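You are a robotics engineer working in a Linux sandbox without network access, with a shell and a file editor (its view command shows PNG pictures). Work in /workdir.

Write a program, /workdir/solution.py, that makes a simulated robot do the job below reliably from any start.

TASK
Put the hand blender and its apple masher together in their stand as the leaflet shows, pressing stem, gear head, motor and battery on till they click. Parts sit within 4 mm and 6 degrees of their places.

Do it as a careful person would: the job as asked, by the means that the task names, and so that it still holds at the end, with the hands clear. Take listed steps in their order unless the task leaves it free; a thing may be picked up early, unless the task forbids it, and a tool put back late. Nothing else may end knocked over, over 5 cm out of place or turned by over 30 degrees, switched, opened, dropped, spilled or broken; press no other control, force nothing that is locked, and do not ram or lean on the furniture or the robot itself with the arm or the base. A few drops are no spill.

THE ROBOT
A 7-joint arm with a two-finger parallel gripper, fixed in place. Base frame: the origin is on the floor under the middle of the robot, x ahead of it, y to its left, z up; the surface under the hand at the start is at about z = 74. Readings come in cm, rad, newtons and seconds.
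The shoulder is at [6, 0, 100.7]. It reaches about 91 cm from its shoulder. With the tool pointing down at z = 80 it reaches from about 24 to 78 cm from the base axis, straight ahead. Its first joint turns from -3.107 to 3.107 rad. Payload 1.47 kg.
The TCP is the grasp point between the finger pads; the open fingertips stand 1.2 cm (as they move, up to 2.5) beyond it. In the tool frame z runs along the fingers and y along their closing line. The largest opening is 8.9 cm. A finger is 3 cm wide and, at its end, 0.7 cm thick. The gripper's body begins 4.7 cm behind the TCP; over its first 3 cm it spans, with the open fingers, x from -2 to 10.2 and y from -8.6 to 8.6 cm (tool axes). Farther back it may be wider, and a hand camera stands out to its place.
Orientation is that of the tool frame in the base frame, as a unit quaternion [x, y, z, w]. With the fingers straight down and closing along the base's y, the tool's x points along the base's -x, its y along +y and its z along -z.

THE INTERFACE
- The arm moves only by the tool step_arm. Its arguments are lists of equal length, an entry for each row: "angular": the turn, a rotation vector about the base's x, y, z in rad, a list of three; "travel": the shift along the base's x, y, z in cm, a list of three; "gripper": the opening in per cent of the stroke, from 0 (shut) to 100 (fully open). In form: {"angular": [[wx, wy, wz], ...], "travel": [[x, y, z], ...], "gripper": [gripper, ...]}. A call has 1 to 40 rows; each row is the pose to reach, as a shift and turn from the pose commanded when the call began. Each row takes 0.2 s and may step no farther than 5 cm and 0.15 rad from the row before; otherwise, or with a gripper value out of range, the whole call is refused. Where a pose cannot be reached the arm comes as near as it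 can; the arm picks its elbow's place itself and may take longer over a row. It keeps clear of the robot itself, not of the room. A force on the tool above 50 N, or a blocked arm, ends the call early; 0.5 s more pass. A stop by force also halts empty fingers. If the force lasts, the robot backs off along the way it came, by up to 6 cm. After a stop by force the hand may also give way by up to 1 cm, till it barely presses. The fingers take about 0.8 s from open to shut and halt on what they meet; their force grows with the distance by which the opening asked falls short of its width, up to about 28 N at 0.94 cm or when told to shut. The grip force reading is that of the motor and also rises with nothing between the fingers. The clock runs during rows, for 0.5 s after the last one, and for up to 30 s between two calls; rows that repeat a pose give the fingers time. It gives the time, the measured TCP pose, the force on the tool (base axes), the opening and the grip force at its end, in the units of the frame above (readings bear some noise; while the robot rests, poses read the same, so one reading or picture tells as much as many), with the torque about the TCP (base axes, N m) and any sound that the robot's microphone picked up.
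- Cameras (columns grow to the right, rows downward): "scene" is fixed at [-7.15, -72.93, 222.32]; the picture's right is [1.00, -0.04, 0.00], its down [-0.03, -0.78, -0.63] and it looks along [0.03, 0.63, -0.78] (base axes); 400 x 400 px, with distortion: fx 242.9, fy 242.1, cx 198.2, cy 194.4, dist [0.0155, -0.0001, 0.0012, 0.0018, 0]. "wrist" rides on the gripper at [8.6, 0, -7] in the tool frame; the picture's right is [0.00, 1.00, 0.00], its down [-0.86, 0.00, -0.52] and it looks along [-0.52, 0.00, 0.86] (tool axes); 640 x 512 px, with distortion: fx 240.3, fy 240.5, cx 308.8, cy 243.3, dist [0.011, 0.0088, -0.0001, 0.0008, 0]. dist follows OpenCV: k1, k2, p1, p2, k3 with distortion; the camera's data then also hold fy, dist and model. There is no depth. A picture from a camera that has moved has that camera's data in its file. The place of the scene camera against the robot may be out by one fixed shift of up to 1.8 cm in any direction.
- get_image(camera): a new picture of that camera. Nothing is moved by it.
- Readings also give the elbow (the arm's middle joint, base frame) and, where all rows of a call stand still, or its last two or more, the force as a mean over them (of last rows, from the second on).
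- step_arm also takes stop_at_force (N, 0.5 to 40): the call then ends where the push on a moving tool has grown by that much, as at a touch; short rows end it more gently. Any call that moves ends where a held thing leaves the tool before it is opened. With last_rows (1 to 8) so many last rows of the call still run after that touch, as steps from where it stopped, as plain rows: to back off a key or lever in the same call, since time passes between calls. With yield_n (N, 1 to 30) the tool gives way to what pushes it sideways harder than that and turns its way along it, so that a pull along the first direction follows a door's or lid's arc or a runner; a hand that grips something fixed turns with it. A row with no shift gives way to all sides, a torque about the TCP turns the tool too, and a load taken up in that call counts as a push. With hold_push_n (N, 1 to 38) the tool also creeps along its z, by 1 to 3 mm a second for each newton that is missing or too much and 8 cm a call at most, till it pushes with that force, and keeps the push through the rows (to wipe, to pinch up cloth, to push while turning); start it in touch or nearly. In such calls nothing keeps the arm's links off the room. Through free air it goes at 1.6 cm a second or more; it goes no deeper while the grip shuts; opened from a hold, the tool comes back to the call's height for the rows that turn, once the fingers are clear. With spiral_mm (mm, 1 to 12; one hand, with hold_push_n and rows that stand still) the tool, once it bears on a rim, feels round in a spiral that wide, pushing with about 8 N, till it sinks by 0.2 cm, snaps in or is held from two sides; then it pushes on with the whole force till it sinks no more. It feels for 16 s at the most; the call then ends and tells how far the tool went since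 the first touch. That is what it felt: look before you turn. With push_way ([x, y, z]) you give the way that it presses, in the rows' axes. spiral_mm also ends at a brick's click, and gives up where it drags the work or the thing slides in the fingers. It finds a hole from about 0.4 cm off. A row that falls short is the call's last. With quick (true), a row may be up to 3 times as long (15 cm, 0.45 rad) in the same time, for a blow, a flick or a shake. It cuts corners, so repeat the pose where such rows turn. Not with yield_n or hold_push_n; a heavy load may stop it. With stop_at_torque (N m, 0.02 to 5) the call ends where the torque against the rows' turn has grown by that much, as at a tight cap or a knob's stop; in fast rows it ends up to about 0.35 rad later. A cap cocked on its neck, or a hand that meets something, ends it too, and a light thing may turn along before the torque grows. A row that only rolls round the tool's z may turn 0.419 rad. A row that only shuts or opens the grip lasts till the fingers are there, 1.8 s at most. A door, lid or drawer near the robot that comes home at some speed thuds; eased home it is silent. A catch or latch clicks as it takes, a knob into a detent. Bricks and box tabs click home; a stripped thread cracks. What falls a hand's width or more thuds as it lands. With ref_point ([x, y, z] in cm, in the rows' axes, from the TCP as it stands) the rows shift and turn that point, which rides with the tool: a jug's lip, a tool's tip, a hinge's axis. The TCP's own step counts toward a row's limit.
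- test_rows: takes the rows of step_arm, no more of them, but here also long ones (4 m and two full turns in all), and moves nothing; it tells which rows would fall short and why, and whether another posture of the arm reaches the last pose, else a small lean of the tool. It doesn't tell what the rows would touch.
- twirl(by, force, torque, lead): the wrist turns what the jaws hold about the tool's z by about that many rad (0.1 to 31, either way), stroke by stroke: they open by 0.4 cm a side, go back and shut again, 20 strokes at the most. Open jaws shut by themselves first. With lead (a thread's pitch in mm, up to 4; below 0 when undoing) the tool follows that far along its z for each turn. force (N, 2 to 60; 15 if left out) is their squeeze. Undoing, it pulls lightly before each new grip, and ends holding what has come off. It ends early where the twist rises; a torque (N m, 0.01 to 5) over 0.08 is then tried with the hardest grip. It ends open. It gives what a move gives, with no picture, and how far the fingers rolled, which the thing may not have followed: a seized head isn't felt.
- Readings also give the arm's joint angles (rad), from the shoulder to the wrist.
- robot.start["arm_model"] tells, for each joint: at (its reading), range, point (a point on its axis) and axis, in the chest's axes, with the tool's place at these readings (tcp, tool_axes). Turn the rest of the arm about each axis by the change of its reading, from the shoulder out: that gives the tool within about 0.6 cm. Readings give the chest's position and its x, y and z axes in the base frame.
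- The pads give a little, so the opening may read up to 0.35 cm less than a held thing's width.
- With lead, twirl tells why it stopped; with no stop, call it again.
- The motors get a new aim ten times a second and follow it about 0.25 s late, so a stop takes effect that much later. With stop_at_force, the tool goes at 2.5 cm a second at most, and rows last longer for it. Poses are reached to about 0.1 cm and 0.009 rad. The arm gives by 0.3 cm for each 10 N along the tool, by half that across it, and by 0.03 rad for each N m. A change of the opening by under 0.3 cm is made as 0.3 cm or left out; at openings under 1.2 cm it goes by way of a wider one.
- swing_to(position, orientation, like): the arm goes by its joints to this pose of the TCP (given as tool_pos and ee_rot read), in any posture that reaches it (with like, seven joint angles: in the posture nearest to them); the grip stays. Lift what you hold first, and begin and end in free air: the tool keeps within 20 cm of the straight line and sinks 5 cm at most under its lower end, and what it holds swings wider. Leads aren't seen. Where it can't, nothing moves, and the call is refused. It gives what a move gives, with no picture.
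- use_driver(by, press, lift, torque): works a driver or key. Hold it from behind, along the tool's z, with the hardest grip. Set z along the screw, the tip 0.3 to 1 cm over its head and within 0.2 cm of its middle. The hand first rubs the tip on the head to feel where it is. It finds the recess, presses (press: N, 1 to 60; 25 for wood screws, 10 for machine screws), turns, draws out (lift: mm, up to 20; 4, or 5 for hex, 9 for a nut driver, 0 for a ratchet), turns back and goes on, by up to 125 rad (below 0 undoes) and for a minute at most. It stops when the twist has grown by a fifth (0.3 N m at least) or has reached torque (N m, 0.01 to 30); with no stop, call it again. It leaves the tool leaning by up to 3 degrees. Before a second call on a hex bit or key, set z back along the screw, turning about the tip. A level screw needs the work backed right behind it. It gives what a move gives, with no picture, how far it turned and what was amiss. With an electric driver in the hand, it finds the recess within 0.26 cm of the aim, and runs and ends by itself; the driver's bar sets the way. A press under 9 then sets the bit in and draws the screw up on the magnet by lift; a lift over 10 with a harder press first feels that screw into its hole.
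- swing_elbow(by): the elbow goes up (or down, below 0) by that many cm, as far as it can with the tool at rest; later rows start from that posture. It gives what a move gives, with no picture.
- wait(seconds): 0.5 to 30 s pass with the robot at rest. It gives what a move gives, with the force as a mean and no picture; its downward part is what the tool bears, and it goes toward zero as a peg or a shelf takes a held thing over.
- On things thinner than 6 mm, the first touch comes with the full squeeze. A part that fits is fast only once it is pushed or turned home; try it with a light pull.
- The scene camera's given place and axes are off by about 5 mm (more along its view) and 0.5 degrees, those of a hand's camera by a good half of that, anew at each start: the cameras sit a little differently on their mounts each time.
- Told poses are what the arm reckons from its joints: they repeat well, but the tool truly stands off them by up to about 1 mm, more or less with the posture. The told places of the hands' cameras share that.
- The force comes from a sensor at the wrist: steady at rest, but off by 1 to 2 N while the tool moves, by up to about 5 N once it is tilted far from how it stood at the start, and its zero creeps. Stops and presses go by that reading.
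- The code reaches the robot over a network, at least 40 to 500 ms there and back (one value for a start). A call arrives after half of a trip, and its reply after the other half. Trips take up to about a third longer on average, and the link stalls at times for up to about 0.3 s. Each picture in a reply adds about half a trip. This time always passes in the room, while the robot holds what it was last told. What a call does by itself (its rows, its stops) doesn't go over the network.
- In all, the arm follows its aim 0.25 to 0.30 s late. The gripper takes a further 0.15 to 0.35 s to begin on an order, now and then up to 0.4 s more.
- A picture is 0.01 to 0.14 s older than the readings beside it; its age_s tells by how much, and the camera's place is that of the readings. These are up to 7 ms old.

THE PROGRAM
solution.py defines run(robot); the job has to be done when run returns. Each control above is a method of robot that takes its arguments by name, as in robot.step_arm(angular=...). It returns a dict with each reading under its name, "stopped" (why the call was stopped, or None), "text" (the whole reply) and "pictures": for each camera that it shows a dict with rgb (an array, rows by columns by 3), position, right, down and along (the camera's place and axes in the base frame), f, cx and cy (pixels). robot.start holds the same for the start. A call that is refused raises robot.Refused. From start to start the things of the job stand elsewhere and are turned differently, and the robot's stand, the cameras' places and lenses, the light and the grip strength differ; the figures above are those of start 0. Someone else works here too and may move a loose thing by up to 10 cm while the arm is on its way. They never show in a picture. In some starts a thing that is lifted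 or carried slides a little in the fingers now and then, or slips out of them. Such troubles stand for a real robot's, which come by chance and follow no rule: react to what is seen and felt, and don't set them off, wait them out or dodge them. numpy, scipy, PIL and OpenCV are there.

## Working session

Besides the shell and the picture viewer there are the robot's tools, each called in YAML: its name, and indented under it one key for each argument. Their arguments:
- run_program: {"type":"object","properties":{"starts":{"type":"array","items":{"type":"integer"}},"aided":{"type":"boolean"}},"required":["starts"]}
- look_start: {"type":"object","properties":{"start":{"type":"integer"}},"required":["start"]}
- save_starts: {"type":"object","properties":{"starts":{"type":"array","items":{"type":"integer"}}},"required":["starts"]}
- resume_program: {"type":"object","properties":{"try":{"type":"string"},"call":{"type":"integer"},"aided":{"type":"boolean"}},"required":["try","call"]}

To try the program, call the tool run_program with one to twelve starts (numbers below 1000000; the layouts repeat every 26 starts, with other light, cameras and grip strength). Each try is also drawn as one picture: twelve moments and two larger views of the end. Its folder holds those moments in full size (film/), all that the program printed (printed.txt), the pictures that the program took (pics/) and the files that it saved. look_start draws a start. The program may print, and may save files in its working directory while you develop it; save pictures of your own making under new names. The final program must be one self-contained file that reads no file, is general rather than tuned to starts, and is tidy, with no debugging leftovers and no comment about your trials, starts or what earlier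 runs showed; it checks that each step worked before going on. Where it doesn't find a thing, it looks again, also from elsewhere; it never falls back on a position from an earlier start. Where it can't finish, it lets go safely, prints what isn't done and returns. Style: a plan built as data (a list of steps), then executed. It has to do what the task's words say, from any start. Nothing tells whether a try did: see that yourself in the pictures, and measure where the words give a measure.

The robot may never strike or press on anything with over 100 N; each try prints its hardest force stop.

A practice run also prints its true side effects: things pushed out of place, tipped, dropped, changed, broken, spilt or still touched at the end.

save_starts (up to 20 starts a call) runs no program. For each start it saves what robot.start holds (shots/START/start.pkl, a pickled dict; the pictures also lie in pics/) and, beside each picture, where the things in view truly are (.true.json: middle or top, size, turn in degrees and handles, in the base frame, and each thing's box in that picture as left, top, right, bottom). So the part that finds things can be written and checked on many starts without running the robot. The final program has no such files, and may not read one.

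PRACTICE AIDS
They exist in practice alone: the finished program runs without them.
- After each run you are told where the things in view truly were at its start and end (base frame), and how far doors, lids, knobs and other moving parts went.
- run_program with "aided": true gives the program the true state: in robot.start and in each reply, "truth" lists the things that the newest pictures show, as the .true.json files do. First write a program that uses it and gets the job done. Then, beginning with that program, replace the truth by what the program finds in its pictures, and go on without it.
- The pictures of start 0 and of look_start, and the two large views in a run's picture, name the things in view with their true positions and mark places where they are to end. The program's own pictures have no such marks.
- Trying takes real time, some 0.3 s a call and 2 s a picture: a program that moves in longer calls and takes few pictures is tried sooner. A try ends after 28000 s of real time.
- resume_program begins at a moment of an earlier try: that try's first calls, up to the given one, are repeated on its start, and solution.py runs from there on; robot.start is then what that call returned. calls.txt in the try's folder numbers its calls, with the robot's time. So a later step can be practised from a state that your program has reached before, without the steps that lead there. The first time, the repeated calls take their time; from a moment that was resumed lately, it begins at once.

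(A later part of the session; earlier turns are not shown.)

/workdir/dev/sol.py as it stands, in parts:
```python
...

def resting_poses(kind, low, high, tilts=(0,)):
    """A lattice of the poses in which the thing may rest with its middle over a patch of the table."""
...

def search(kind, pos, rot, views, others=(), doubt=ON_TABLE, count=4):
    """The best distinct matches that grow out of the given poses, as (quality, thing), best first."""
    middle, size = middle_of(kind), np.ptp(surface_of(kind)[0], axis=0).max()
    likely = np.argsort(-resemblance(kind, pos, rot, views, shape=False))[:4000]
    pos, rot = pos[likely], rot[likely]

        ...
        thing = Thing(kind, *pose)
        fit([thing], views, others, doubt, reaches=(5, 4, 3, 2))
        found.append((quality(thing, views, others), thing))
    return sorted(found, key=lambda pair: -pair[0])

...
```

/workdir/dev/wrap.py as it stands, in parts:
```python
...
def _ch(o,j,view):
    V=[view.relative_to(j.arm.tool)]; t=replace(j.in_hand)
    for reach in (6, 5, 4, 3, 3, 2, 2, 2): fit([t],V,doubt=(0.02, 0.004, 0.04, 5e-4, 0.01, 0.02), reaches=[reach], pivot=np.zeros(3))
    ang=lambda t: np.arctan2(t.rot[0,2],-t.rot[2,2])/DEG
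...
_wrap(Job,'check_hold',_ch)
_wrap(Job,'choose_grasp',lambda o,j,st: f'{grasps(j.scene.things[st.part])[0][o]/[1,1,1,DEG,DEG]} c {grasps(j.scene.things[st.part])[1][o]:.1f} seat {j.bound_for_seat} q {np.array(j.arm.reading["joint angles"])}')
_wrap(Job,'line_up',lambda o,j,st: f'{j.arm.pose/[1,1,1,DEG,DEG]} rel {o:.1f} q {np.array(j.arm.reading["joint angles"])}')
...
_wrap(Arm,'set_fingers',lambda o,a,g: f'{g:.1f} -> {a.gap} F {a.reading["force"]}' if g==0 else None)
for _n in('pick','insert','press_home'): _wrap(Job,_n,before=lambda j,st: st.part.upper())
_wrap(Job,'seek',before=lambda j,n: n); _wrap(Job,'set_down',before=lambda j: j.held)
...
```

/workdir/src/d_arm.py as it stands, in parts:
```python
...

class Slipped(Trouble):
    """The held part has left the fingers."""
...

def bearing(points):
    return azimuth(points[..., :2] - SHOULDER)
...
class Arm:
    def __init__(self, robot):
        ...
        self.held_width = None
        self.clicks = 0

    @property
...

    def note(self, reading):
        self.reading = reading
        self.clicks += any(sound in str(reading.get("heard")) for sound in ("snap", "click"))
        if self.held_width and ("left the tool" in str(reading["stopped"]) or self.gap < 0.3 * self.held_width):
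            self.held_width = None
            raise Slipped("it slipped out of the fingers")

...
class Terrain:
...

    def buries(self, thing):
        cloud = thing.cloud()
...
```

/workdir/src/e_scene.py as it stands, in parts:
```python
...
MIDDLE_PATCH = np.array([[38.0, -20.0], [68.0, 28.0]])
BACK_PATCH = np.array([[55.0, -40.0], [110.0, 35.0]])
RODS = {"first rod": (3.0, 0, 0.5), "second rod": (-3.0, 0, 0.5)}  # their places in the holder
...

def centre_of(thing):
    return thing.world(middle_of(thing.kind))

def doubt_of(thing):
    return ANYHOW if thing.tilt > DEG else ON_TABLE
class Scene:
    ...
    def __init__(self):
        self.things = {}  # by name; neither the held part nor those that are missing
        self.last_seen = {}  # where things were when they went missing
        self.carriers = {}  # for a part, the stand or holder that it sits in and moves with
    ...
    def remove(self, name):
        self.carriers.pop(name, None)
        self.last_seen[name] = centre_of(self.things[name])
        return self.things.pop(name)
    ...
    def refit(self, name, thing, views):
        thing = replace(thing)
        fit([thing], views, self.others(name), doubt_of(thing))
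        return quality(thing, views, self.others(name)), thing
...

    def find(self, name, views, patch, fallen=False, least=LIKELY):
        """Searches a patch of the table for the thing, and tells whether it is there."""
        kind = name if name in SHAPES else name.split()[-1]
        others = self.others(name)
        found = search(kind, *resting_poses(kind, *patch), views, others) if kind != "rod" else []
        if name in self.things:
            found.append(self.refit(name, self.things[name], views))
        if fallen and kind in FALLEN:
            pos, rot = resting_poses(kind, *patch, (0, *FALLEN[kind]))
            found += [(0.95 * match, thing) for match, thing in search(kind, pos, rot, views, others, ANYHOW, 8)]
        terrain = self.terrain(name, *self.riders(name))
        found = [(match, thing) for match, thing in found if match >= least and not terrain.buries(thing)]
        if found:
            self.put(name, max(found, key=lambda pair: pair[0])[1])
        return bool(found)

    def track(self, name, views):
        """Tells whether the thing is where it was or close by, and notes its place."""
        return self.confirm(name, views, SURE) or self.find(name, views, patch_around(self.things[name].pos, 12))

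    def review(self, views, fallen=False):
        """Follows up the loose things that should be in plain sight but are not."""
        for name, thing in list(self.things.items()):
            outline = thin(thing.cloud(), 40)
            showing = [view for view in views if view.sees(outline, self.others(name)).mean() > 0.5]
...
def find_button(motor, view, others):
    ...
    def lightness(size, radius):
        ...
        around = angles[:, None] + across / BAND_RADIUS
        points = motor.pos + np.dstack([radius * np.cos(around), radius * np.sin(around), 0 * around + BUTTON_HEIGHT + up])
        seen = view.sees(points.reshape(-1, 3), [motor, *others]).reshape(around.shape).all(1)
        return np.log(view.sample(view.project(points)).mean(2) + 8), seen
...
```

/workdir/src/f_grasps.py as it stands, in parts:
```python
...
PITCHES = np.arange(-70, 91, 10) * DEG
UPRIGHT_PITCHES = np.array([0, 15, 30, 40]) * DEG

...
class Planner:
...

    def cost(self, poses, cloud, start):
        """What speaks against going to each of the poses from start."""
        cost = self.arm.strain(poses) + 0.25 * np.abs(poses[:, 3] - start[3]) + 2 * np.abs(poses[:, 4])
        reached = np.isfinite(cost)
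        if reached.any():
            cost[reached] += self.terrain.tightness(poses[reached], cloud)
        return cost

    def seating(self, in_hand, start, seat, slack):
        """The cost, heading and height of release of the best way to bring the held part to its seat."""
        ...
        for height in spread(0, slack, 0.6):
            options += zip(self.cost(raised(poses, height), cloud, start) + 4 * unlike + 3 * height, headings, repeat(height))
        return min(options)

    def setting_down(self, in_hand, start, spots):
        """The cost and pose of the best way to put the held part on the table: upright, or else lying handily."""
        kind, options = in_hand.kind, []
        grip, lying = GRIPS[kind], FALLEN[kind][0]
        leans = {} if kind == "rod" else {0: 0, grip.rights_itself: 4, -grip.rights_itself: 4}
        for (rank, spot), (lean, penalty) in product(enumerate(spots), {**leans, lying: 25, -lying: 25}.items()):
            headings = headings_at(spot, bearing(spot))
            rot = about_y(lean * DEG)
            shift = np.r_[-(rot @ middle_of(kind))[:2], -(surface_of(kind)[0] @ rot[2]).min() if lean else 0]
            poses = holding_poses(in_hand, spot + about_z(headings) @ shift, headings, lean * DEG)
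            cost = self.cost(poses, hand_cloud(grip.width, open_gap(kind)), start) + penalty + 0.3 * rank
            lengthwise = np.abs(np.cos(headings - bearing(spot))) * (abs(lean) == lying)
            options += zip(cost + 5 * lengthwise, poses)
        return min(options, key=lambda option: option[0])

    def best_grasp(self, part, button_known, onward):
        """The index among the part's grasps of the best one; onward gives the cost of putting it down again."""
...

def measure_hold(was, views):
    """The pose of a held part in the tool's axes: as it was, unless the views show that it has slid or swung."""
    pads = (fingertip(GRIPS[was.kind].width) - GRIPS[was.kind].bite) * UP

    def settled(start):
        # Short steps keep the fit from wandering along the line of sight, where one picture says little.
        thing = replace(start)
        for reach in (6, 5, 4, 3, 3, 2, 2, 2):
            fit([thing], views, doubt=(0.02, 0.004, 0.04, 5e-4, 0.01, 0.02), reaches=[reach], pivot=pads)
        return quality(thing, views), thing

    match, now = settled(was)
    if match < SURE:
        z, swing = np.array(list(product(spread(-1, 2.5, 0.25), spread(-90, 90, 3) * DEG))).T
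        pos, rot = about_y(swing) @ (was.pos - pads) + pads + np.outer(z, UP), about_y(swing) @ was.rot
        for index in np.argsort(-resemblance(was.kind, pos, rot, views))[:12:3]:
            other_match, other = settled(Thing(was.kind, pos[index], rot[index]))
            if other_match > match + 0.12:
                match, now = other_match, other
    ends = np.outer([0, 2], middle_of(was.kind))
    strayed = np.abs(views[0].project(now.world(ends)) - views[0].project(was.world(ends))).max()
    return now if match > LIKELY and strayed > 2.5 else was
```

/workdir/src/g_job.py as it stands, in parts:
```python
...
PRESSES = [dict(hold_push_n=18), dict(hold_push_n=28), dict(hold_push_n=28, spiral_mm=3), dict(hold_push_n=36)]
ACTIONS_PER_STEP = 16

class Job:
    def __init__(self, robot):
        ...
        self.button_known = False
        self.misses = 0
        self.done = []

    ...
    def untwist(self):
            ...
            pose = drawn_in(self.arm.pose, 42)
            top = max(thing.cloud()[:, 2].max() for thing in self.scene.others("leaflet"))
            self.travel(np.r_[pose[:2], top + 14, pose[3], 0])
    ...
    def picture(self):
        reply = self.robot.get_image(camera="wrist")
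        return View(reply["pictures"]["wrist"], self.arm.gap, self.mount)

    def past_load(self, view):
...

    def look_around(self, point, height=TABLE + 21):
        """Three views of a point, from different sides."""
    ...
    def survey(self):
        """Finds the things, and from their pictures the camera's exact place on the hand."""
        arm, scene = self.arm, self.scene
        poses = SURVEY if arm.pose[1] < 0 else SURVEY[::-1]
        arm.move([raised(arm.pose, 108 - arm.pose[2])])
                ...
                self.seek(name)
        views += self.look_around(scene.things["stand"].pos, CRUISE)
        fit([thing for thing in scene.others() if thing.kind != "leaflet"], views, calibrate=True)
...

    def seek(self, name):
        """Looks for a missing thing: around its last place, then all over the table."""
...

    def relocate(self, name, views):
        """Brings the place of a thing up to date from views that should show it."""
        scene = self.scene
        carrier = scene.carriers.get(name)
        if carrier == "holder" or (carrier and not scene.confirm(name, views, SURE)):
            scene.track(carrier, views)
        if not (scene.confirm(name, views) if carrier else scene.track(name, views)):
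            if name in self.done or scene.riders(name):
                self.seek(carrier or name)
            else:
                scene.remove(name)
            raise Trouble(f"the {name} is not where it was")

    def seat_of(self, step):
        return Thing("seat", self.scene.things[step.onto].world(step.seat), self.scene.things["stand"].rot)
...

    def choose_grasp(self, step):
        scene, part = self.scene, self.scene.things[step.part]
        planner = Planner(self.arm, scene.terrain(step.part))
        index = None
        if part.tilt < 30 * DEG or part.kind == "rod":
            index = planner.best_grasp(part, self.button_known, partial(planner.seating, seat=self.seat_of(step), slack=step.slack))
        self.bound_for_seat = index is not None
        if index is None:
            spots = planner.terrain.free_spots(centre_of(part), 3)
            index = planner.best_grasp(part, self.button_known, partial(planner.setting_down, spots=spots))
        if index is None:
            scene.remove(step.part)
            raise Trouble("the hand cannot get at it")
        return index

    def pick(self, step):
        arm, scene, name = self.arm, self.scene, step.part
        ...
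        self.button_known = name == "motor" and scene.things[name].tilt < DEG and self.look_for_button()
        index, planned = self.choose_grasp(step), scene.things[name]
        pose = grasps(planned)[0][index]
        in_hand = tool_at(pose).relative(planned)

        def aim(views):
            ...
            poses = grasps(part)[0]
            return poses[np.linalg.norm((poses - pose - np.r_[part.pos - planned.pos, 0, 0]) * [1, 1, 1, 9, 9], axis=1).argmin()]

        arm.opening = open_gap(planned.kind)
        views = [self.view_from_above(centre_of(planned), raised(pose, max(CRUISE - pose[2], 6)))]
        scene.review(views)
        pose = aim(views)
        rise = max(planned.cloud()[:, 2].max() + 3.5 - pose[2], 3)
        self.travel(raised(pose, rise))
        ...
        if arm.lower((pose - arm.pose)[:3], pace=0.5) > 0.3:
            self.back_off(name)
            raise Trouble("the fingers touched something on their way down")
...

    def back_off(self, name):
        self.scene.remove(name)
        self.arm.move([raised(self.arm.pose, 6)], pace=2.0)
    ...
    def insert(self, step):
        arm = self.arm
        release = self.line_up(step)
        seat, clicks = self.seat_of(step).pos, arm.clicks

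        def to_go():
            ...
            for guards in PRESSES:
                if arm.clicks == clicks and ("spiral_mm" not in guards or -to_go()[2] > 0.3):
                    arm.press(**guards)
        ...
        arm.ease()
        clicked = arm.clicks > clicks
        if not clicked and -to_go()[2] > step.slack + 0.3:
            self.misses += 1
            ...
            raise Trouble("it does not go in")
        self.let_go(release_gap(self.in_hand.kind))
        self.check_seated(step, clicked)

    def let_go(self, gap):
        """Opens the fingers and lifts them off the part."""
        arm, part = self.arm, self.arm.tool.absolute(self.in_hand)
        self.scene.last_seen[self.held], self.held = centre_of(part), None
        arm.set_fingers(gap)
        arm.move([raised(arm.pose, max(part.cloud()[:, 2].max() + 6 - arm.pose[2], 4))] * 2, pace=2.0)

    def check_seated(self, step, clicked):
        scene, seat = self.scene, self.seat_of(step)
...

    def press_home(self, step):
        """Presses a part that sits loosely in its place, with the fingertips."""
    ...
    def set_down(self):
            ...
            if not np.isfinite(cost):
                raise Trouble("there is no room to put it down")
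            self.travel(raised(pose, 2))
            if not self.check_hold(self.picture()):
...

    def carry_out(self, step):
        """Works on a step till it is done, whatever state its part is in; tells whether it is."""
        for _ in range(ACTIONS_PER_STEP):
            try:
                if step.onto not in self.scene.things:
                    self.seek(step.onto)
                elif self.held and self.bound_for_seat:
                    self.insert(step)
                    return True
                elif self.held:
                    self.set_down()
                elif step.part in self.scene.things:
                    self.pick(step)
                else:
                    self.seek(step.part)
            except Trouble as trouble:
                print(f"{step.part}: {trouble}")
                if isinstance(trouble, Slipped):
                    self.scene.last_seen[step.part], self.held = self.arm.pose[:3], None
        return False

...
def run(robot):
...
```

```bash
cd /workdir && cat > /tmp/p2.py <<'EOF'
exec(open('/workdir/dev/ed.py').read())
redef('def resting_poses(','''
def resting_poses(kind, patch, tilts=(0,), ground=None):
    """A lattice of the poses in which the thing may rest over a patch: on the table, or else on the ground given."""
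    cloud, middle = surface_of(kind)[0], middle_of(kind)
    spots = grid(*patch, np.clip(np.ptp(cloud[:, 1]) / 5, 0.6, 3)).reshape(-1, 3)
    if ground:
        spots[:, 2] = ground(spots)
    pos, rots = [], []
    for tilt in tilts:
        for yaw in YAWS.get(kind, [0]) if tilt in (0, 180) else range(0, 360, 15):
            rot = about_z(yaw * DEG) @ about_y(-tilt * DEG)
            pos.append(spots - np.r_[(rot @ middle)[:2], (cloud @ rot[2]).min() if tilt else 0])
            rots.append(np.tile(rot, (len(spots), 1, 1)))
    return np.vstack(pos), np.vstack(rots)


def tumbled_poses(kind, centre):
    """A lattice of poses, turned every way, that have the thing's middle close to centre."""
    angles = np.array([(yaw, tilt, spin - yaw) for tilt in range(0, 181, 15) for spin in YAWS.get(kind, [0])[::2]
                       for yaw in np.linspace(0, 360, int(1 + 23 * np.sin(tilt * DEG)), endpoint=False)]) * DEG
    rots = Rotation.from_euler("ZYZ", angles).as_matrix()
    centres = centre + np.array(list(product(spread(-1.5, 1.5, 0.75), repeat=3)))
    return (centres[:, None] - rots @ middle_of(kind)).reshape(-1, 3), np.tile(rots, (len(centres), 1, 1))
''')
sub("fit([thing], views, others, doubt, reaches=(5, 4, 3, 2))","fit([thing], views, others, doubt)")
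redef('    def buries(','''
    def height(self, points):
        return self.layers[(*cells(points), 0)]

    def could_bear(self, thing):
        """Whether the thing could rest at its pose, neither buried nor in mid-air."""
        above = thing.cloud()[:, 2] - self.height(thing.cloud())
        return np.mean(above < -0.5) < 0.4 and above.min() < 1
''')
redef('def doubt_of(','')
sub("fit([thing], views, self.others(name), doubt_of(thing))","fit([thing], views, self.others(name))")
redef('    def find(','''
    def find(self, name, views, patch, fallen=False, least=LIKELY):
        """Searches a patch of the table for the thing, and tells whether it is there."""
        kind, others, terrain = kind_of(name), self.others(name), self.terrain(name, *self.riders(name))

        def ranked(matches):
            return sorted((pair for pair in matches if terrain.could_bear(pair[1])), key=lambda pair: -pair[0])

        def search_anyhow(poses, count):
            return [self.refit(name, stood_up(thing), views) if thing.tilt < 4 * DEG else (0.95 * match, thing)
                    for match, thing in search(kind, *poses, views, others, ANYHOW, count)]

        found = search(kind, *resting_poses(kind, patch), views, others) if kind != "rod" else []
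        if name in self.things:
            found.append(self.refit(name, self.things[name], views))
        if fallen and kind in FALLEN:
            found += search_anyhow(resting_poses(kind, patch, (0, *FALLEN[kind]), terrain.height), 6)
            for _, thing in ranked(found)[:2]:
                found += search_anyhow(tumbled_poses(kind, centre_of(thing)), 4)
        found = [thing for match, thing in ranked(found) if match >= least]
        if found:
            self.put(name, found[0])
        return bool(found)
''')
sub('''def centre_of(thing):''','''def kind_of(name):
    return "rod" if name in RODS else name


def stood_up(thing):
    """The thing made plumb, and set on the table if it is about that low."""
    height = TABLE if thing.pos[2] < TABLE + 0.5 else thing.pos[2]
    return Thing(thing.kind, np.r_[centre_of(thing)[:2], height], about_z(azimuth(thing.rot[:, 0])))


def centre_of(thing):''')
redef('    def setting_down(','''
    def setting_down(self, in_hand, start, spots):
        """The cost and pose of the best way to put the held part on the table: upright, or else lying handily."""
        kind, poses, penalties = in_hand.kind, [], []
        grip, lying = GRIPS[kind], FALLEN[kind][0]
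        leans = {lying: 25, 55: 60, **({0: 0, grip.rights_itself: 4} if grip.rights_itself else {})}
        for (rank, spot), (lean, penalty), side in product(enumerate(spots), leans.items(), (1, -1)):
            headings, rot = headings_at(spot, bearing(spot)), about_y(side * lean * DEG)
            shift = np.r_[-(rot @ middle_of(kind))[:2], -(surface_of(kind)[0] @ rot[2]).min() if lean else 0]
            poses.append(holding_poses(in_hand, spot + about_z(headings) @ shift, headings, side * lean * DEG))
            lengthwise = np.abs(np.cos(headings - bearing(spot))) * (lean > grip.rights_itself)
            penalties.append(penalty + 0.3 * rank + 5 * lengthwise)
        poses = np.vstack(poses)
        cost = self.cost(poses, hand_cloud(grip.width, open_gap(kind)), start) + np.concatenate(penalties)
        return cost.min(), poses[cost.argmin()]
''')
redef('    def cost(','''
    def cost(self, poses, cloud, start):
        """What speaks against going to each of the poses from start."""
        cost = self.terrain.tightness(poses, cloud) + 0.25 * np.abs(poses[:, 3] - start[3]) + 2 * np.abs(poses[:, 4])
        free = np.isfinite(cost)
        if free.any():
            cost[free] += self.arm.strain(poses[free])
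        return cost
''')
redef('    def best_grasp(','''
    def best_grasp(self, part, button_known, failed, onward):
        """The best grasp that is unlike the failed ones; onward gives the cost of putting the part down again."""
        poses, cost = grasps(part)
        cost = cost + self.cost(poses, hand_cloud(GRIPS[part.kind].width, open_gap(part.kind)), self.arm.pose)
        for pose in failed:
            cost += 6 * np.exp(-(distance(poses, pose) / 5) ** 2)
        options = []
        for index in np.argsort(cost)[:np.isfinite(cost).sum()]:
            if options and (cost[index] > min(options)[0] or len(options) > 60):
                break
            in_hand = tool_at(poses[index]).relative(part)
            total = cost[index] + onward(in_hand, poses[index])[0] if is_clean(in_hand, button_known) else np.inf
            if np.isfinite(total):
                options.append((total, index))
        return poses[min(options)[1]] if options else None
''')
sub('''def bearing(points):''','''def distance(poses, pose):
    return np.linalg.norm((poses - pose) * [1, 1, 1, 9, 9], axis=-1)


def bearing(points):''')
redef('def measure_hold(','''
def measure_hold(was, views):
    """The pose of a held part in the tool's axes: as it was, unless the views show that it has slid or swung."""
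    pads = (fingertip(GRIPS[was.kind].width) - GRIPS[was.kind].bite) * UP

    def settled(start):
        # Short steps keep the fit from wandering along the line of sight, where one picture says little.
        thing = replace(start)
        for reach in (3, 3, 3, 2, 2, 2):
            fit([thing], views, doubt=(0.02, 0.02, 0.04, 2e-3, 0.004, 0.02), reaches=[reach], pivot=pads)
        return quality(thing, views), thing

    match = settled(was)[0]
    if match >= SURE:
        return was
    swings = np.r_[-90:-12:4, -12:12:1.5, 12:91:4] * DEG
    x, z, swing = np.array(list(product(spread(-0.6, 0.6, 0.3), spread(-1, 2.5, 0.25), swings))).T
    pos, rot = about_y(swing) @ (was.pos - pads) + pads + np.c_[x, 0 * x, z], about_y(swing) @ was.rot
    scores = resemblance(was.kind, pos, rot, views)
    best = match + 0.1, was
    # A plain slide explains the picture more simply than a swing, and a swing than both with a shift sideways.
    for rank, allowed in enumerate([(x == 0) & (swing == 0), x == 0, True]):
        index = (scores * allowed).argmax()
        match, now = settled(Thing(was.kind, pos[index], rot[index]))
        if match > max(best[0], LIKELY + 0.05 * (rank + 1)):
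            best = match + 0.06, now
    return best[1]
''')
redef('    def relocate(','''
    def relocate(self, name, views):
        """Brings the place of a thing up to date from views that should show it."""
        scene = self.scene
        carrier = scene.carriers.get(name)
        if carrier == "stand" and scene.confirm(name, views):
            return
        if not (scene.track(carrier or name, views) and (not carrier or scene.confirm(name, views))):
            if name in self.done or scene.riders(name):
                self.seek(carrier or name)
            else:
                scene.remove(name)
            raise Trouble(f"the {name} is not where it was")
''')
redef('    def choose_grasp(','''
    def choose_grasp(self, step):
        """A grasp with which the part can go straight to its seat, or else one to set it upright first."""
        scene, part, pose = self.scene, self.scene.things[step.part], None
        planner = Planner(self.arm, scene.terrain(step.part))
        best_for = partial(planner.best_grasp, part, self.button_known, self.failed_grasps)
        if part.tilt < 30 * DEG or part.kind == "rod":
            pose = best_for(partial(planner.seating, seat=self.seat_of(step), slack=step.slack))
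        self.bound_for_seat = pose is not None
        if pose is None:
            pose = best_for(partial(planner.setting_down, spots=planner.terrain.free_spots(centre_of(part), 3)))
        if pose is None:
            scene.remove(step.part)
            raise Trouble("the hand cannot get at it")
        return pose
''')
sub('''        index, planned = self.choose_grasp(step), scene.things[name]
        pose = grasps(planned)[0][index]
        in_hand = tool_at(pose).relative(planned)
''','''        pose, planned = self.choose_grasp(step), scene.things[name]
''')
sub('''            return poses[np.linalg.norm((poses - pose - np.r_[part.pos - planned.pos, 0, 0]) * [1, 1, 1, 9, 9], axis=1).argmin()]
''','''            return poses[distance(poses, chosen + np.r_[part.pos - planned.pos, 0, 0]).argmin()]
''')
sub("pose, planned = self.choose_grasp(step), scene.things[name]","chosen, planned = self.choose_grasp(step), scene.things[name]")
sub("raised(pose, max(CRUISE - pose[2], 6)))]","raised(chosen, max(CRUISE - chosen[2], 6)))]")
sub("            self.back_off(name)","            self.back_off(name, pose)",2)
sub('''    def back_off(self, name):
''','''    def back_off(self, name, grasp):
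        self.failed_grasps.append(grasp)
''')
sub('''        self.misses = 0
        self.done = []''','''        self.failed_grasps = []
        self.misses = 0
        self.done = []''')
sub('''        reply = self.robot.get_image(camera="wrist")
''','''        reply = self.robot.get_image(camera="wrist")
        self.arm.listen(reply)
''')
sub('''    def note(self, reading):
        self.reading = reading
        self.clicks += any(sound in str(reading.get("heard")) for sound in ("snap", "click"))
''','''    def listen(self, reply):
        self.clicked |= any(sound in str(reply.get("heard")) for sound in ("snap", "click"))

    def note(self, reading):
        self.reading = reading
        self.listen(reading)
''')
sub("        self.clicks = 0\n","        self.clicked = False\n")
sub("        seat, clicks = self.seat_of(step).pos, arm.clicks\n","        seat = self.seat_of(step).pos\n")
sub("if arm.clicks == clicks and (","if not arm.clicked and (")
sub('''        clicked = arm.clicks > clicks
        if not clicked and -to_go()[2] > step.slack + 0.3:''','''        if not (arm.clicked if step.clicks else -to_go()[2] < step.slack + 0.3):''')
sub('''        self.check_seated(step, clicked)
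''','''        if not self.check_seated(step, [self.picture()]):
            raise Trouble("it does not look seated")
''')
redef('    def check_seated(','''
    def check_seated(self, step, views):
        """Tells whether the part sits in its place and has clicked if it should; then the step is done."""
        scene, seat, kind = self.scene, self.seat_of(step), kind_of(step.part)
        turned = [Thing(kind, seat.pos, about_z(yaw * DEG)) for yaw in YAWS.get(kind, [0])]
        match, part = max((scene.refit(step.part, part, views) for part in turned), key=lambda pair: pair[0])
        seen = match >= LIKELY and np.linalg.norm(part.pos - seat.pos) < 0.5
        if self.arm.clicked if step.clicks else seen:
            scene.things[step.part], scene.carriers[step.part] = part if seen else turned[0], "stand"
            self.done.append(step.part)
        return step.part in self.done
''')
redef('    def press_home(','')
redef('    def carry_out(','''
    def carry_out(self, step):
        """Works on a step till it is done, whatever state its part is in; tells whether it is."""
        self.arm.clicked, self.failed_grasps = False, []
        for _ in range(ACTIONS_PER_STEP):
            try:
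                if step.onto not in self.scene.things:
                    self.seek(step.onto)
                elif self.held and self.bound_for_seat:
                    self.insert(step)
                elif self.held:
                    self.set_down()
                elif step.part in self.scene.things:
                    self.pick(step)
                else:
                    self.recover(step)
            except Trouble as trouble:
                print(f"{step.part}: {trouble}")
                if isinstance(trouble, Slipped):
                    self.scene.last_seen[step.part], self.held = self.arm.pose[:3], None
            if step.part in self.done:
                return True
        return False
''')
EOF
python3 /tmp/p2.py; grep -h "left the tool" -B3 -A12 runs/013_start7/log.txt | cut -c1-220; grep -h -A1 "heard\|gap 1.[38]\|gap 8\|gap 4.[12]" runs/013_start[167]/log.txt | grep refit | awk '{print $4,$5,$6,$7,$8}' | sort | tr '\n' ';'
```

```text
 41  106.5  . step_ {'stop_at_force': 4.0} [48.02, 30.81, 78.2] F [-0.1, 0.1, 0.2] gap 3.75  
 42  108.4  set_fingers 0.0 -> 1.67 F [-0.1, 0.1, 0.4] 
 42  108.4 insert PADDLE
 43  110.5   . step_ {} [56.71, 21.82, 83.1] F [-0.2, 0.0, 0.1] gap 0.0 row 8: the held thing left the tool; the commande 
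 43  110.5  !! it slipped out of the fingers
 43  110.5 seek paddle
 49  123.3  find paddle v3 q 0.71 [54.32 25.1  74.02] ax [ 0. -0.  1.] err [-0.15  0.15  0.02] tilt 0.0/0 yaw 47/-73.0 [1.9s]
 49  123.3 pick PADDLE
 49  123.3  choose_grasp [ 54.32  25.1   78.27 124.45   0.  ] c 0.0 seat True q [ 0.4   0.33 -0.06  1.66  0.16  1.21 -2.04] [1.3s]
 51  129.7  refit paddle v1 q 0.67 [54.31 25.1  74.02] d [-0.01 -0.01 -0.  ] err [-0.16  0.14  0.02] tilt 0.0/0 yaw 47/-73.0 
 53  133.0  refit paddle v1 q 0.66 [54.33 25.11 74.02] d [ 0.02  0.01 -0.  ] err [-0.14  0.15  0.02] tilt 0.0/0 yaw 47/-73.0 
 53  133.0  refit paddle v2 q 0.69 [54.32 25.1  74.02] d [ 0.01  0.   -0.  ] err [-0.15  0.15  0.02] tilt 0.0/0 yaw 47/-73.0 
 54  135.7  . step_ {'stop_at_force': 4.0} [54.34, 25.13, 78.2] F [0.0, 0.0, 0.0] gap 3.83  
 55  137.3  set_fingers 0.0 -> 1.73 F [0.0, -0.1, 0.2] 
 55  137.3 insert PADDLE
 57  142.2   check_hold  q 0.43 [-0.01 -0.    4.18] -0.1 | fit q 0.46 d [-0.13 -0.    0.01] 1.4 | err [-0.08  0.25  0.08] tilt 0.1/0 yaw 37/-83.0 [0.6s]
battery v1 q 0.64 [48.9;battery v1 q 0.66 [58.84;battery v1 q 0.67 [60.03;cage v1 q 0.72 [59.02;first rod v1 q 0.69;first rod v1 q 0.70;first rod v1 q 0.72;foot v1 q 0.67 [59.94;foot v1 q 0.72 [48.87;gear head v1 q 0.63;gear head v1 q 0.71;gear head v1 q 0.74;motor v1 q 0.71 [59.94;motor v1 q 0.72 [48.88;motor v1 q 0.73 [58.82;second rod v1 q 0.42;second rod v1 q 0.75;stem v1 q 0.78 [48.06;stem v1 q 0.78 [59.2;stem v1 q 0.79 [69.01;
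```

```bash
cd /workdir && cat > /tmp/p3.py <<'EOF'
exec(open('/workdir/dev/ed.py').read())
sub('''    likely = np.argsort(-resemblance(kind, pos, rot, views, shape=False))[:4000]
''','''    colouring = [resemblance(kind, pos[i:i + 9000], rot[i:i + 9000], views, False) for i in range(0, len(pos), 9000)]
    likely = np.argsort(-np.concatenate(colouring))[:5000]
''')
sub('''        self.clicked |= any(sound in str(reply.get("heard")) for sound in ("snap", "click"))''','''        self.clicked |= "snap" in str(reply.get("heard"))''')
sub('''    def find(self, name, views, patch, fallen=False, least=LIKELY):''','''    def find(self, name, views, patch, fallen=False, least=LIKELY, guesses=()):''')
sub('''        if name in self.things:
            found.append(self.refit(name, self.things[name], views))
''','''        found += [self.refit(name, guess, views) for guess in [self.things.get(name), *guesses] if guess]
''')
redef('    def look_around(','''
    def around(self, point, height=TABLE + 21):
        """Three poses that show a point from different sides."""
        reach = np.clip(np.linalg.norm(point[:2] - SHOULDER), 30, 64)
        x, y = SHOULDER + reach * unit(point[:2] - SHOULDER)
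        sides = np.array([-110, 0, 110]) * DEG * (1 if self.arm.pose[3] < bearing(point) else -1)
        return [np.array([x, y, height, bearing(point) + side, 8 * DEG]) for side in sides]
''')
sub('views += self.look_around(scene.things["stand"].pos, CRUISE)','views += self.look_from(self.around(scene.things["stand"].pos, CRUISE))')
redef('    def seek(','''
    def seek(self, name, guesses=()):
        """Looks for a missing thing: around its last place, then all over the table."""
        scene, views = self.scene, []
        near = top_of(scene.things[name]) if name in scene.things else scene.last_seen.get(name, TABLE_MIDDLE)
        height = max(near[2] + 5, TABLE + 21)
        if not self.held:
            self.arm.opening = STROKE
        for poses, patch, least in [(self.around(near, height), patch_around(near, 20), 0.45),
                                    (SECOND_SURVEY, TABLE_PATCH, 0.4), (SURVEY, TABLE_PATCH, LIKELY)]:
            views = views[-6:] + self.look_from([raised(pose, max(height - pose[2], 0)) for pose in poses])
            scene.review(views, fallen=True)
            if scene.find(name, views, patch, True, least, guesses):
                found = top_of(scene.things[name])
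                if scene.things[name].tilt > DEG and np.linalg.norm(np.r_[near[:2], height] - found) > 24:
                    views = self.look_from(self.around(found))
                    scene.find(name, views, patch_around(found, 10), fallen=True)
                return
        raise Trouble(f"the {name} is nowhere to be seen")
''')
sub('''def centre_of(thing):''','''def top_of(thing):
    return np.r_[centre_of(thing)[:2], thing.cloud()[:, 2].max()]


def centre_of(thing):''')
sub("self.last_seen[name] = centre_of(self.things[name])","self.last_seen[name] = top_of(self.things[name])")
sub("# where things were when they went missing","# where the tops of things were when they went missing")
sub('''BACK_PATCH =''','''TABLE_MIDDLE = np.r_[MIDDLE_PATCH.mean(0), TABLE]
BACK_PATCH =''')
sub('''top = max(thing.cloud()[:, 2].max() for thing in''','''top = max(top_of(thing)[2] for thing in''')
sub("rise = max(planned.cloud()[:, 2].max() + 3.5 - pose[2], 3)","rise = max(top_of(planned)[2] + 3.5 - pose[2], 3)")
sub('''        self.let_go(release_gap(self.in_hand.kind))
        if not self.check_seated(step, [self.picture()]):
            raise Trouble("it does not look seated")
''','''        self.let_go(release_gap(self.in_hand.kind))
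        scene.put(step.part, replace(stood_up(arm.tool.absolute(self.in_hand)), pos=seat))
        if not scene.confirm(step.part, [self.picture()]) and not arm.clicked:
            scene.remove(step.part)
            raise Trouble("it does not look seated")
''')
sub('''        arm = self.arm
        release = self.line_up(step)''','''        arm, scene = self.arm, self.scene
        release = self.line_up(step)''')
redef('    def let_go(','''
    def let_go(self, gap):
        """Opens the fingers and lifts them off the part."""
        arm, top = self.arm, top_of(self.arm.tool.absolute(self.in_hand))
        self.scene.last_seen[self.held], self.held = top, None
        arm.set_fingers(gap)
        arm.move([raised(arm.pose, max(top[2] + 6 - arm.pose[2], 4))] * 2, pace=2.0)
''')
redef('    def check_seated(','''
    def is_home(self, step):
        """Whether the part was last seen in its place, and has clicked if it should."""
        part = self.scene.things[step.part]
        in_place = part.tilt < 4 * DEG and np.linalg.norm(part.pos - self.seat_of(step).pos) < 0.5
        return self.arm.clicked if step.clicks else in_place
''')
redef('    def carry_out(','''
    def advance(self, step):
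        """Does the next thing that the step needs, in whatever state its part is."""
        scene, kind = self.scene, kind_of(step.part)
        if self.held and not self.arm.held_width:
            self.let_go(release_gap(kind))
        elif step.onto not in scene.things:
            self.seek(step.onto)
        elif self.held and self.bound_for_seat:
            self.insert(step)
        elif self.held:
            self.set_down()
        elif step.part not in scene.things:
            seat = self.seat_of(step).pos
            self.seek(step.part, [Thing(kind, seat, about_z(yaw * DEG)) for yaw in YAWS.get(kind, [0])])
        elif not self.is_home(step):
            self.pick(step)
        else:
            scene.carriers[step.part] = "stand"
            self.done.append(step.part)

    def carry_out(self, step):
        for _ in range(ACTIONS_PER_STEP):
            try:
                self.advance(step)
            except Trouble as trouble:
                print(f"{step.part}: {trouble}")
            if step.part in self.done:
                return
        raise Trouble(f"The {step.part} could not be put in its place.")
''')
sub('''            if not job.carry_out(step):
                break
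''','''            job.carry_out(step)
''')
redef('class Slipped(','')
sub('raise Slipped(','raise Trouble(')
sub("ACTIONS_PER_STEP = 16","ACTIONS_PER_STEP = 30")
sub('''                raise Trouble("there is no room to put it down")
''','''                pose = np.r_[spots[0][:2], arm.pose[2] - terrain.headroom(arm.pose[None], self.riding_cloud())[0, 0], arm.angles]
''')
# wrap
sub("""f'{grasps(j.scene.things[st.part])[0][o]/[1,1,1,DEG,DEG]} c {grasps(j.scene.things[st.part])[1][o]:.1f} seat""","""f'{o/[1,1,1,DEG,DEG]} seat""")
sub("('pick','insert','press_home')","('pick','insert')")
sub("for reach in (6, 5, 4, 3, 3, 2, 2, 2): fit([t],V,doubt=(0.02, 0.004, 0.04, 5e-4, 0.01, 0.02)","for reach in (3, 3, 3, 2, 2, 2): fit([t],V,doubt=(0.02, 0.02, 0.04, 2e-3, 0.004, 0.02)")
EOF
python3 /tmp/p3.py; python3 dev/build.py dev/wrap.py; python3 dev/lint.py
cat > dev/e9.py <<'EOF'
exec(open('/workdir/dev/data.py').read())
np.set_printoptions(precision=2)
# measure_hold: false alarms, and response to fake slides
rng=np.random.default_rng(1); FA=0;N=0;E=[]
for d in sorted(glob.glob('runs/'+sys.argv[1]+'*')):
    A=pickle.load(open(d+'/tr.pkl','rb')); first=None;k=0
    for n,r in sorted(A.items()):
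        if not r['held']: first=None;k=0; continue
        if first is None: first=Thing(*r['held'])
        k+=1
        if k>2: continue
        v,tool,h,T,tr=shot(d,n); V=[v.relative_to(tool)]; h=first
        m=measure_hold(h,V); N+=1
        if m is not h: print('FA',d,n,h.kind,m.pos-h.pos,turn_of(m.rot@h.rot.T)/DEG,round(quality(m,V),2))
        if k==1:
            dz=rng.uniform(.3,.95); sw=rng.choice([0,0,rng.uniform(-15,15)])*DEG
            pads=(fingertip(GRIPS[h.kind].width) - GRIPS[h.kind].bite) * UP
            w=Thing(h.kind,about_y(sw)@(h.pos-dz*UP-pads)+pads,about_y(sw)@h.rot); m=measure_hold(w,V)
            e=m.pos-h.pos; E.append(np.abs(e))
            if np.linalg.norm(e)>.25: print('  miss',d[5:],n,h.kind,f'dz {dz:.2f} sw {sw/DEG:.0f}','kept' if m is w else '',e,turn_of(m.rot@h.rot.T)[1].round(2))
print(N,len(E),np.median(E,0))
EOF
time python3 dev/e9.py '01[13]'
```

```text
undefined set() unused set() long [981, 1099, 1487] 1548
  miss 011_start0 201 rod dz 0.43 sw 0  [-0.6  -0.08  1.  ] -0.08
  miss 011_start2 165 rod dz 0.90 sw -14  [-0.52  0.09  0.96] -0.08
  miss 013_start1 73 rod dz 0.74 sw 9  [-0.4   0.02 -0.07] -0.06
  miss 013_start1 127 rod dz 0.87 sw -1 kept [-0.1   0.   -0.87] -0.01
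  miss 013_start1 145 motor dz 0.48 sw -15  [-0.06 -0.11  0.28] 0.02
  miss 013_start3 87 cage dz 0.48 sw -9  [-0.34 -0.09  0.32] -0.03
FA runs/013_start3 89 cage [-0.39 -0.01  0.27] [ 0.02 -2.61  1.4 ] 0.64
  miss 013_start5 42 paddle dz 0.73 sw -8  [-0.27  0.04 -0.29] -0.13
  miss 013_start6 75 rod dz 0.52 sw 1 kept [ 0.17  0.   -0.53] 0.02
  miss 013_start7 30 cage dz 0.68 sw 10 kept [ 0.41  0.   -0.72] 0.18
  miss 013_start7 88 rod dz 0.48 sw 0 kept [ 0.    0.   -0.48] 0.0
114 57 [0.04 0.03 0.07]
real	0m49.835s
user	0m47.092s
sys	0m1.097s
```

```bash
cd /workdir && cat > /tmp/p4.py <<'EOF'
exec(open('/workdir/dev/ed.py').read())
redef('def measure_hold(','''
def measure_hold(was, views):
    """The pose of a held part in the tool's axes: as it was, unless the views show that it has slid or swung."""
    pads = (fingertip(GRIPS[was.kind].width) - GRIPS[was.kind].bite) * UP

    def settled(pos, rot):
        # Short steps keep the fit from wandering along the line of sight, where one picture says little.
        thing = Thing(was.kind, pos, rot)
        for reach in (3, 3, 3, 2, 2, 2):
            fit([thing], views, doubt=(0.02, 0.02, 0.04, 2e-3, 0.004, 0.02), reaches=[reach], pivot=pads)
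        return quality(thing, views), thing

    def slid():
        return [settled(was.pos + z * down, was.rot) for z in spread(-0.9, 2.4, 0.3)]

    def swung(shifts):
        x, z, swing = np.array(list(product(shifts, spread(-1, 2.5, 0.25), SWINGS))).T
        pos, rot = about_y(swing) @ (was.pos - pads) + pads + np.c_[x, 0 * x, z], about_y(swing) @ was.rot
        return [settled(pos[i], rot[i]) for i in np.argsort(-resemblance(was.kind, pos, rot, views))[:9:3]]

    down = was.rot[:, 2] * np.sign(was.rot[2, 2])
    match, now = settled(was.pos, was.rot)[0], was
    for explanation in (slid, partial(swung, [0]), partial(swung, spread(-0.6, 0.6, 0.3))):
        if match < SURE:
            other = best_of(explanation())
            if other[0] > max(match, LIKELY) + 0.08:
                match, now = other
    return now
''')
sub('''UPRIGHT_PITCHES = ''','''SWINGS = np.r_[-88:-12:4, -12:12:1.5, 12:89:4] * DEG  # of a part between the pads
UPRIGHT_PITCHES = ''')
sub('''def search(kind,''','''def best_first(matches):
    return sorted(matches, key=lambda match: -match[0])


def best_of(matches):
    return best_first(matches)[0]


def search(kind,''')
sub("return sorted(found, key=lambda pair: -pair[0])","return found")
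sub("as (quality, thing), best first.","as (quality, thing).")
sub("return sorted((pair for pair in matches if terrain.could_bear(pair[1])), key=lambda pair: -pair[0])","return best_first(match for match in matches if terrain.could_bear(match[1]))")
sub('''        points = motor.pos + np.dstack([radius * np.cos(around), radius * np.sin(around), 0 * around + BUTTON_HEIGHT + up])
''','''        points = motor.pos + np.dstack([radius * np.cos(around), radius * np.sin(around), 0 * around + up])
        points += BUTTON_HEIGHT * UP
''')
sub('''            options += zip(self.cost(raised(poses, height), cloud, start) + 4 * unlike + 3 * height, headings, repeat(height))
''','''            cost = self.cost(raised(poses, height), cloud, start) + 4 * unlike + 3 * height
            options += zip(cost, headings, repeat(height))
''')
sub('''                pose = np.r_[spots[0][:2], arm.pose[2] - terrain.headroom(arm.pose[None], self.riding_cloud())[0, 0], arm.angles]
''','''                pose = np.r_[spots[0] - (self.riding_cloud() @ arm.tool.rot[2]).min() * UP, arm.angles]
''')
EOF
python3 /tmp/p4.py; python3 dev/build.py dev/wrap.py; python3 dev/lint.py; time python3 dev/e9.py '01[13]'
```

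```text
undefined set() unused set() long [] 1560
FA runs/011_start2 165 rod [-0.58  0.09  1.08] [-0.26 -4.45 -1.32] 0.62
  miss 011_start2 165 rod dz 0.90 sw -14  [-0.52  0.09  0.96] -0.08
  miss 011_start2 216 motor dz 0.60 sw 0  [ 0.   -0.01 -0.26] -0.0
  miss 013_start1 73 rod dz 0.74 sw 9  [ 1.15  0.01 -0.06] 0.15
  miss 013_start3 87 cage dz 0.48 sw -9  [-0.34 -0.09  0.32] -0.03
FA runs/013_start3 89 cage [-0.39 -0.01  0.27] [ 0.02 -2.61  1.4 ] 0.64
  miss 013_start4 58 stem dz 0.57 sw 3  [-0.06  0.02  0.33] 0.02
  miss 013_start6 75 rod dz 0.52 sw 1 kept [ 0.17  0.   -0.53] 0.02
  miss 013_start7 30 cage dz 0.68 sw 10 kept [ 0.41  0.   -0.72] 0.18
FA runs/013_start7 59 paddle [-0.34 -0.01  0.28] [-0.02 -1.36 -0.35] 0.61
  miss 013_start7 88 rod dz 0.48 sw 0 kept [ 0.    0.   -0.48] 0.0
114 57 [0.04 0.03 0.06]
real	0m55.091s
user	0m52.817s
sys	0m0.826s
```

```bash
cd /workdir && cat > /tmp/v1.py <<'EOF'
exec(open('/workdir/dev/data.py').read())
ims=[]
for d,n in [('011_start2',165),('013_start6',75),('013_start7',59)]:
    v,tool,h,T,tr=shot('runs/'+d,n); V=v.relative_to(tool)
    m=measure_hold(h,[V]); print(d,quality(h,[V]),agreement(h,[V]),quality(m,[V]),agreement(m,[V]))
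    ims.append(np.vstack([crop(V,[t],3,(130,150),centre_of(h)) for t in (h,m)]))
Image.fromarray(np.hstack(ims)).save('/tmp/a.png')
EOF
python3 /tmp/v1.py
```

```text
011_start2 0.402979035542919 0.6355522702778019 0.6158177045094686 0.7633039486402503
013_start6 0.7195566906007013 0.7664661552881996 0.7195566906007013 0.7664661552881996
013_start7 0.46145791837171074 0.5125276917660015 0.6095340954892217 0.6160475443740451
```

View /tmp/a.png

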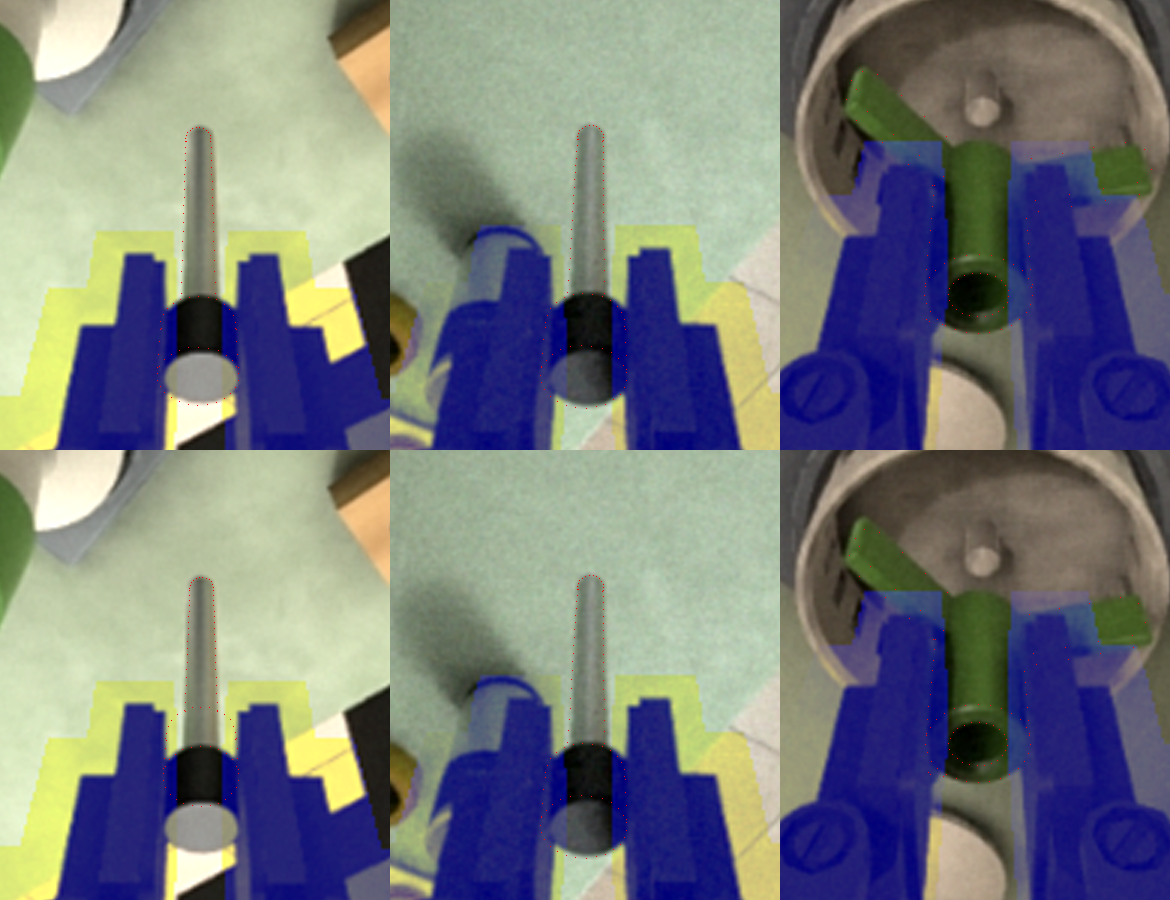

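```bash
cd /workdir && cat > /tmp/p5.py <<'EOF'
exec(open('/workdir/dev/ed.py').read())
sub('''reaches=[reach], pivot=pads)
        return quality(thing, views), thing''','''reaches=[reach], pivot=pads)
        return agreement(thing, views), thing''')
sub('''    for explanation in (slid, partial(swung, [0]), partial(swung, spread(-0.6, 0.6, 0.3))):
        if match < SURE:
            other = best_of(explanation())
            if other[0] > max(match, LIKELY) + 0.08:''','''    for explanation, enough in [(slid, 0.7), (partial(swung, [0]), 0.45), (partial(swung, [-0.5, 0.5]), 0.4)]:
        if match < enough:
            other = best_of(explanation())
            if other[0] > max(match, LIKELY) + 0.08:''')
EOF
python3 /tmp/p5.py; python3 dev/build.py dev/wrap.py; python3 dev/lint.py; time python3 dev/e9.py '01[13]'
```

```text
undefined set() unused set() long [] 1560
  miss 011_start2 165 rod dz 0.90 sw -14  [-1.83  0.05 -0.18] -0.24
  miss 011_start2 216 motor dz 0.60 sw 0  [ 0.   -0.01 -0.26] -0.0
  miss 013_start1 73 rod dz 0.74 sw 9  [ 1.19  0.02 -0.13] 0.15
  miss 013_start1 145 motor dz 0.48 sw -15  [-0.4  -0.08  0.15] -0.05
  miss 013_start4 58 stem dz 0.57 sw 3  [-0.06  0.02  0.33] 0.02
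  miss 013_start7 30 cage dz 0.68 sw 10 kept [ 0.41  0.   -0.72] 0.18
114 57 [0.04 0.03 0.05]
real	0m26.574s
user	0m25.942s
sys	0m0.258s
```

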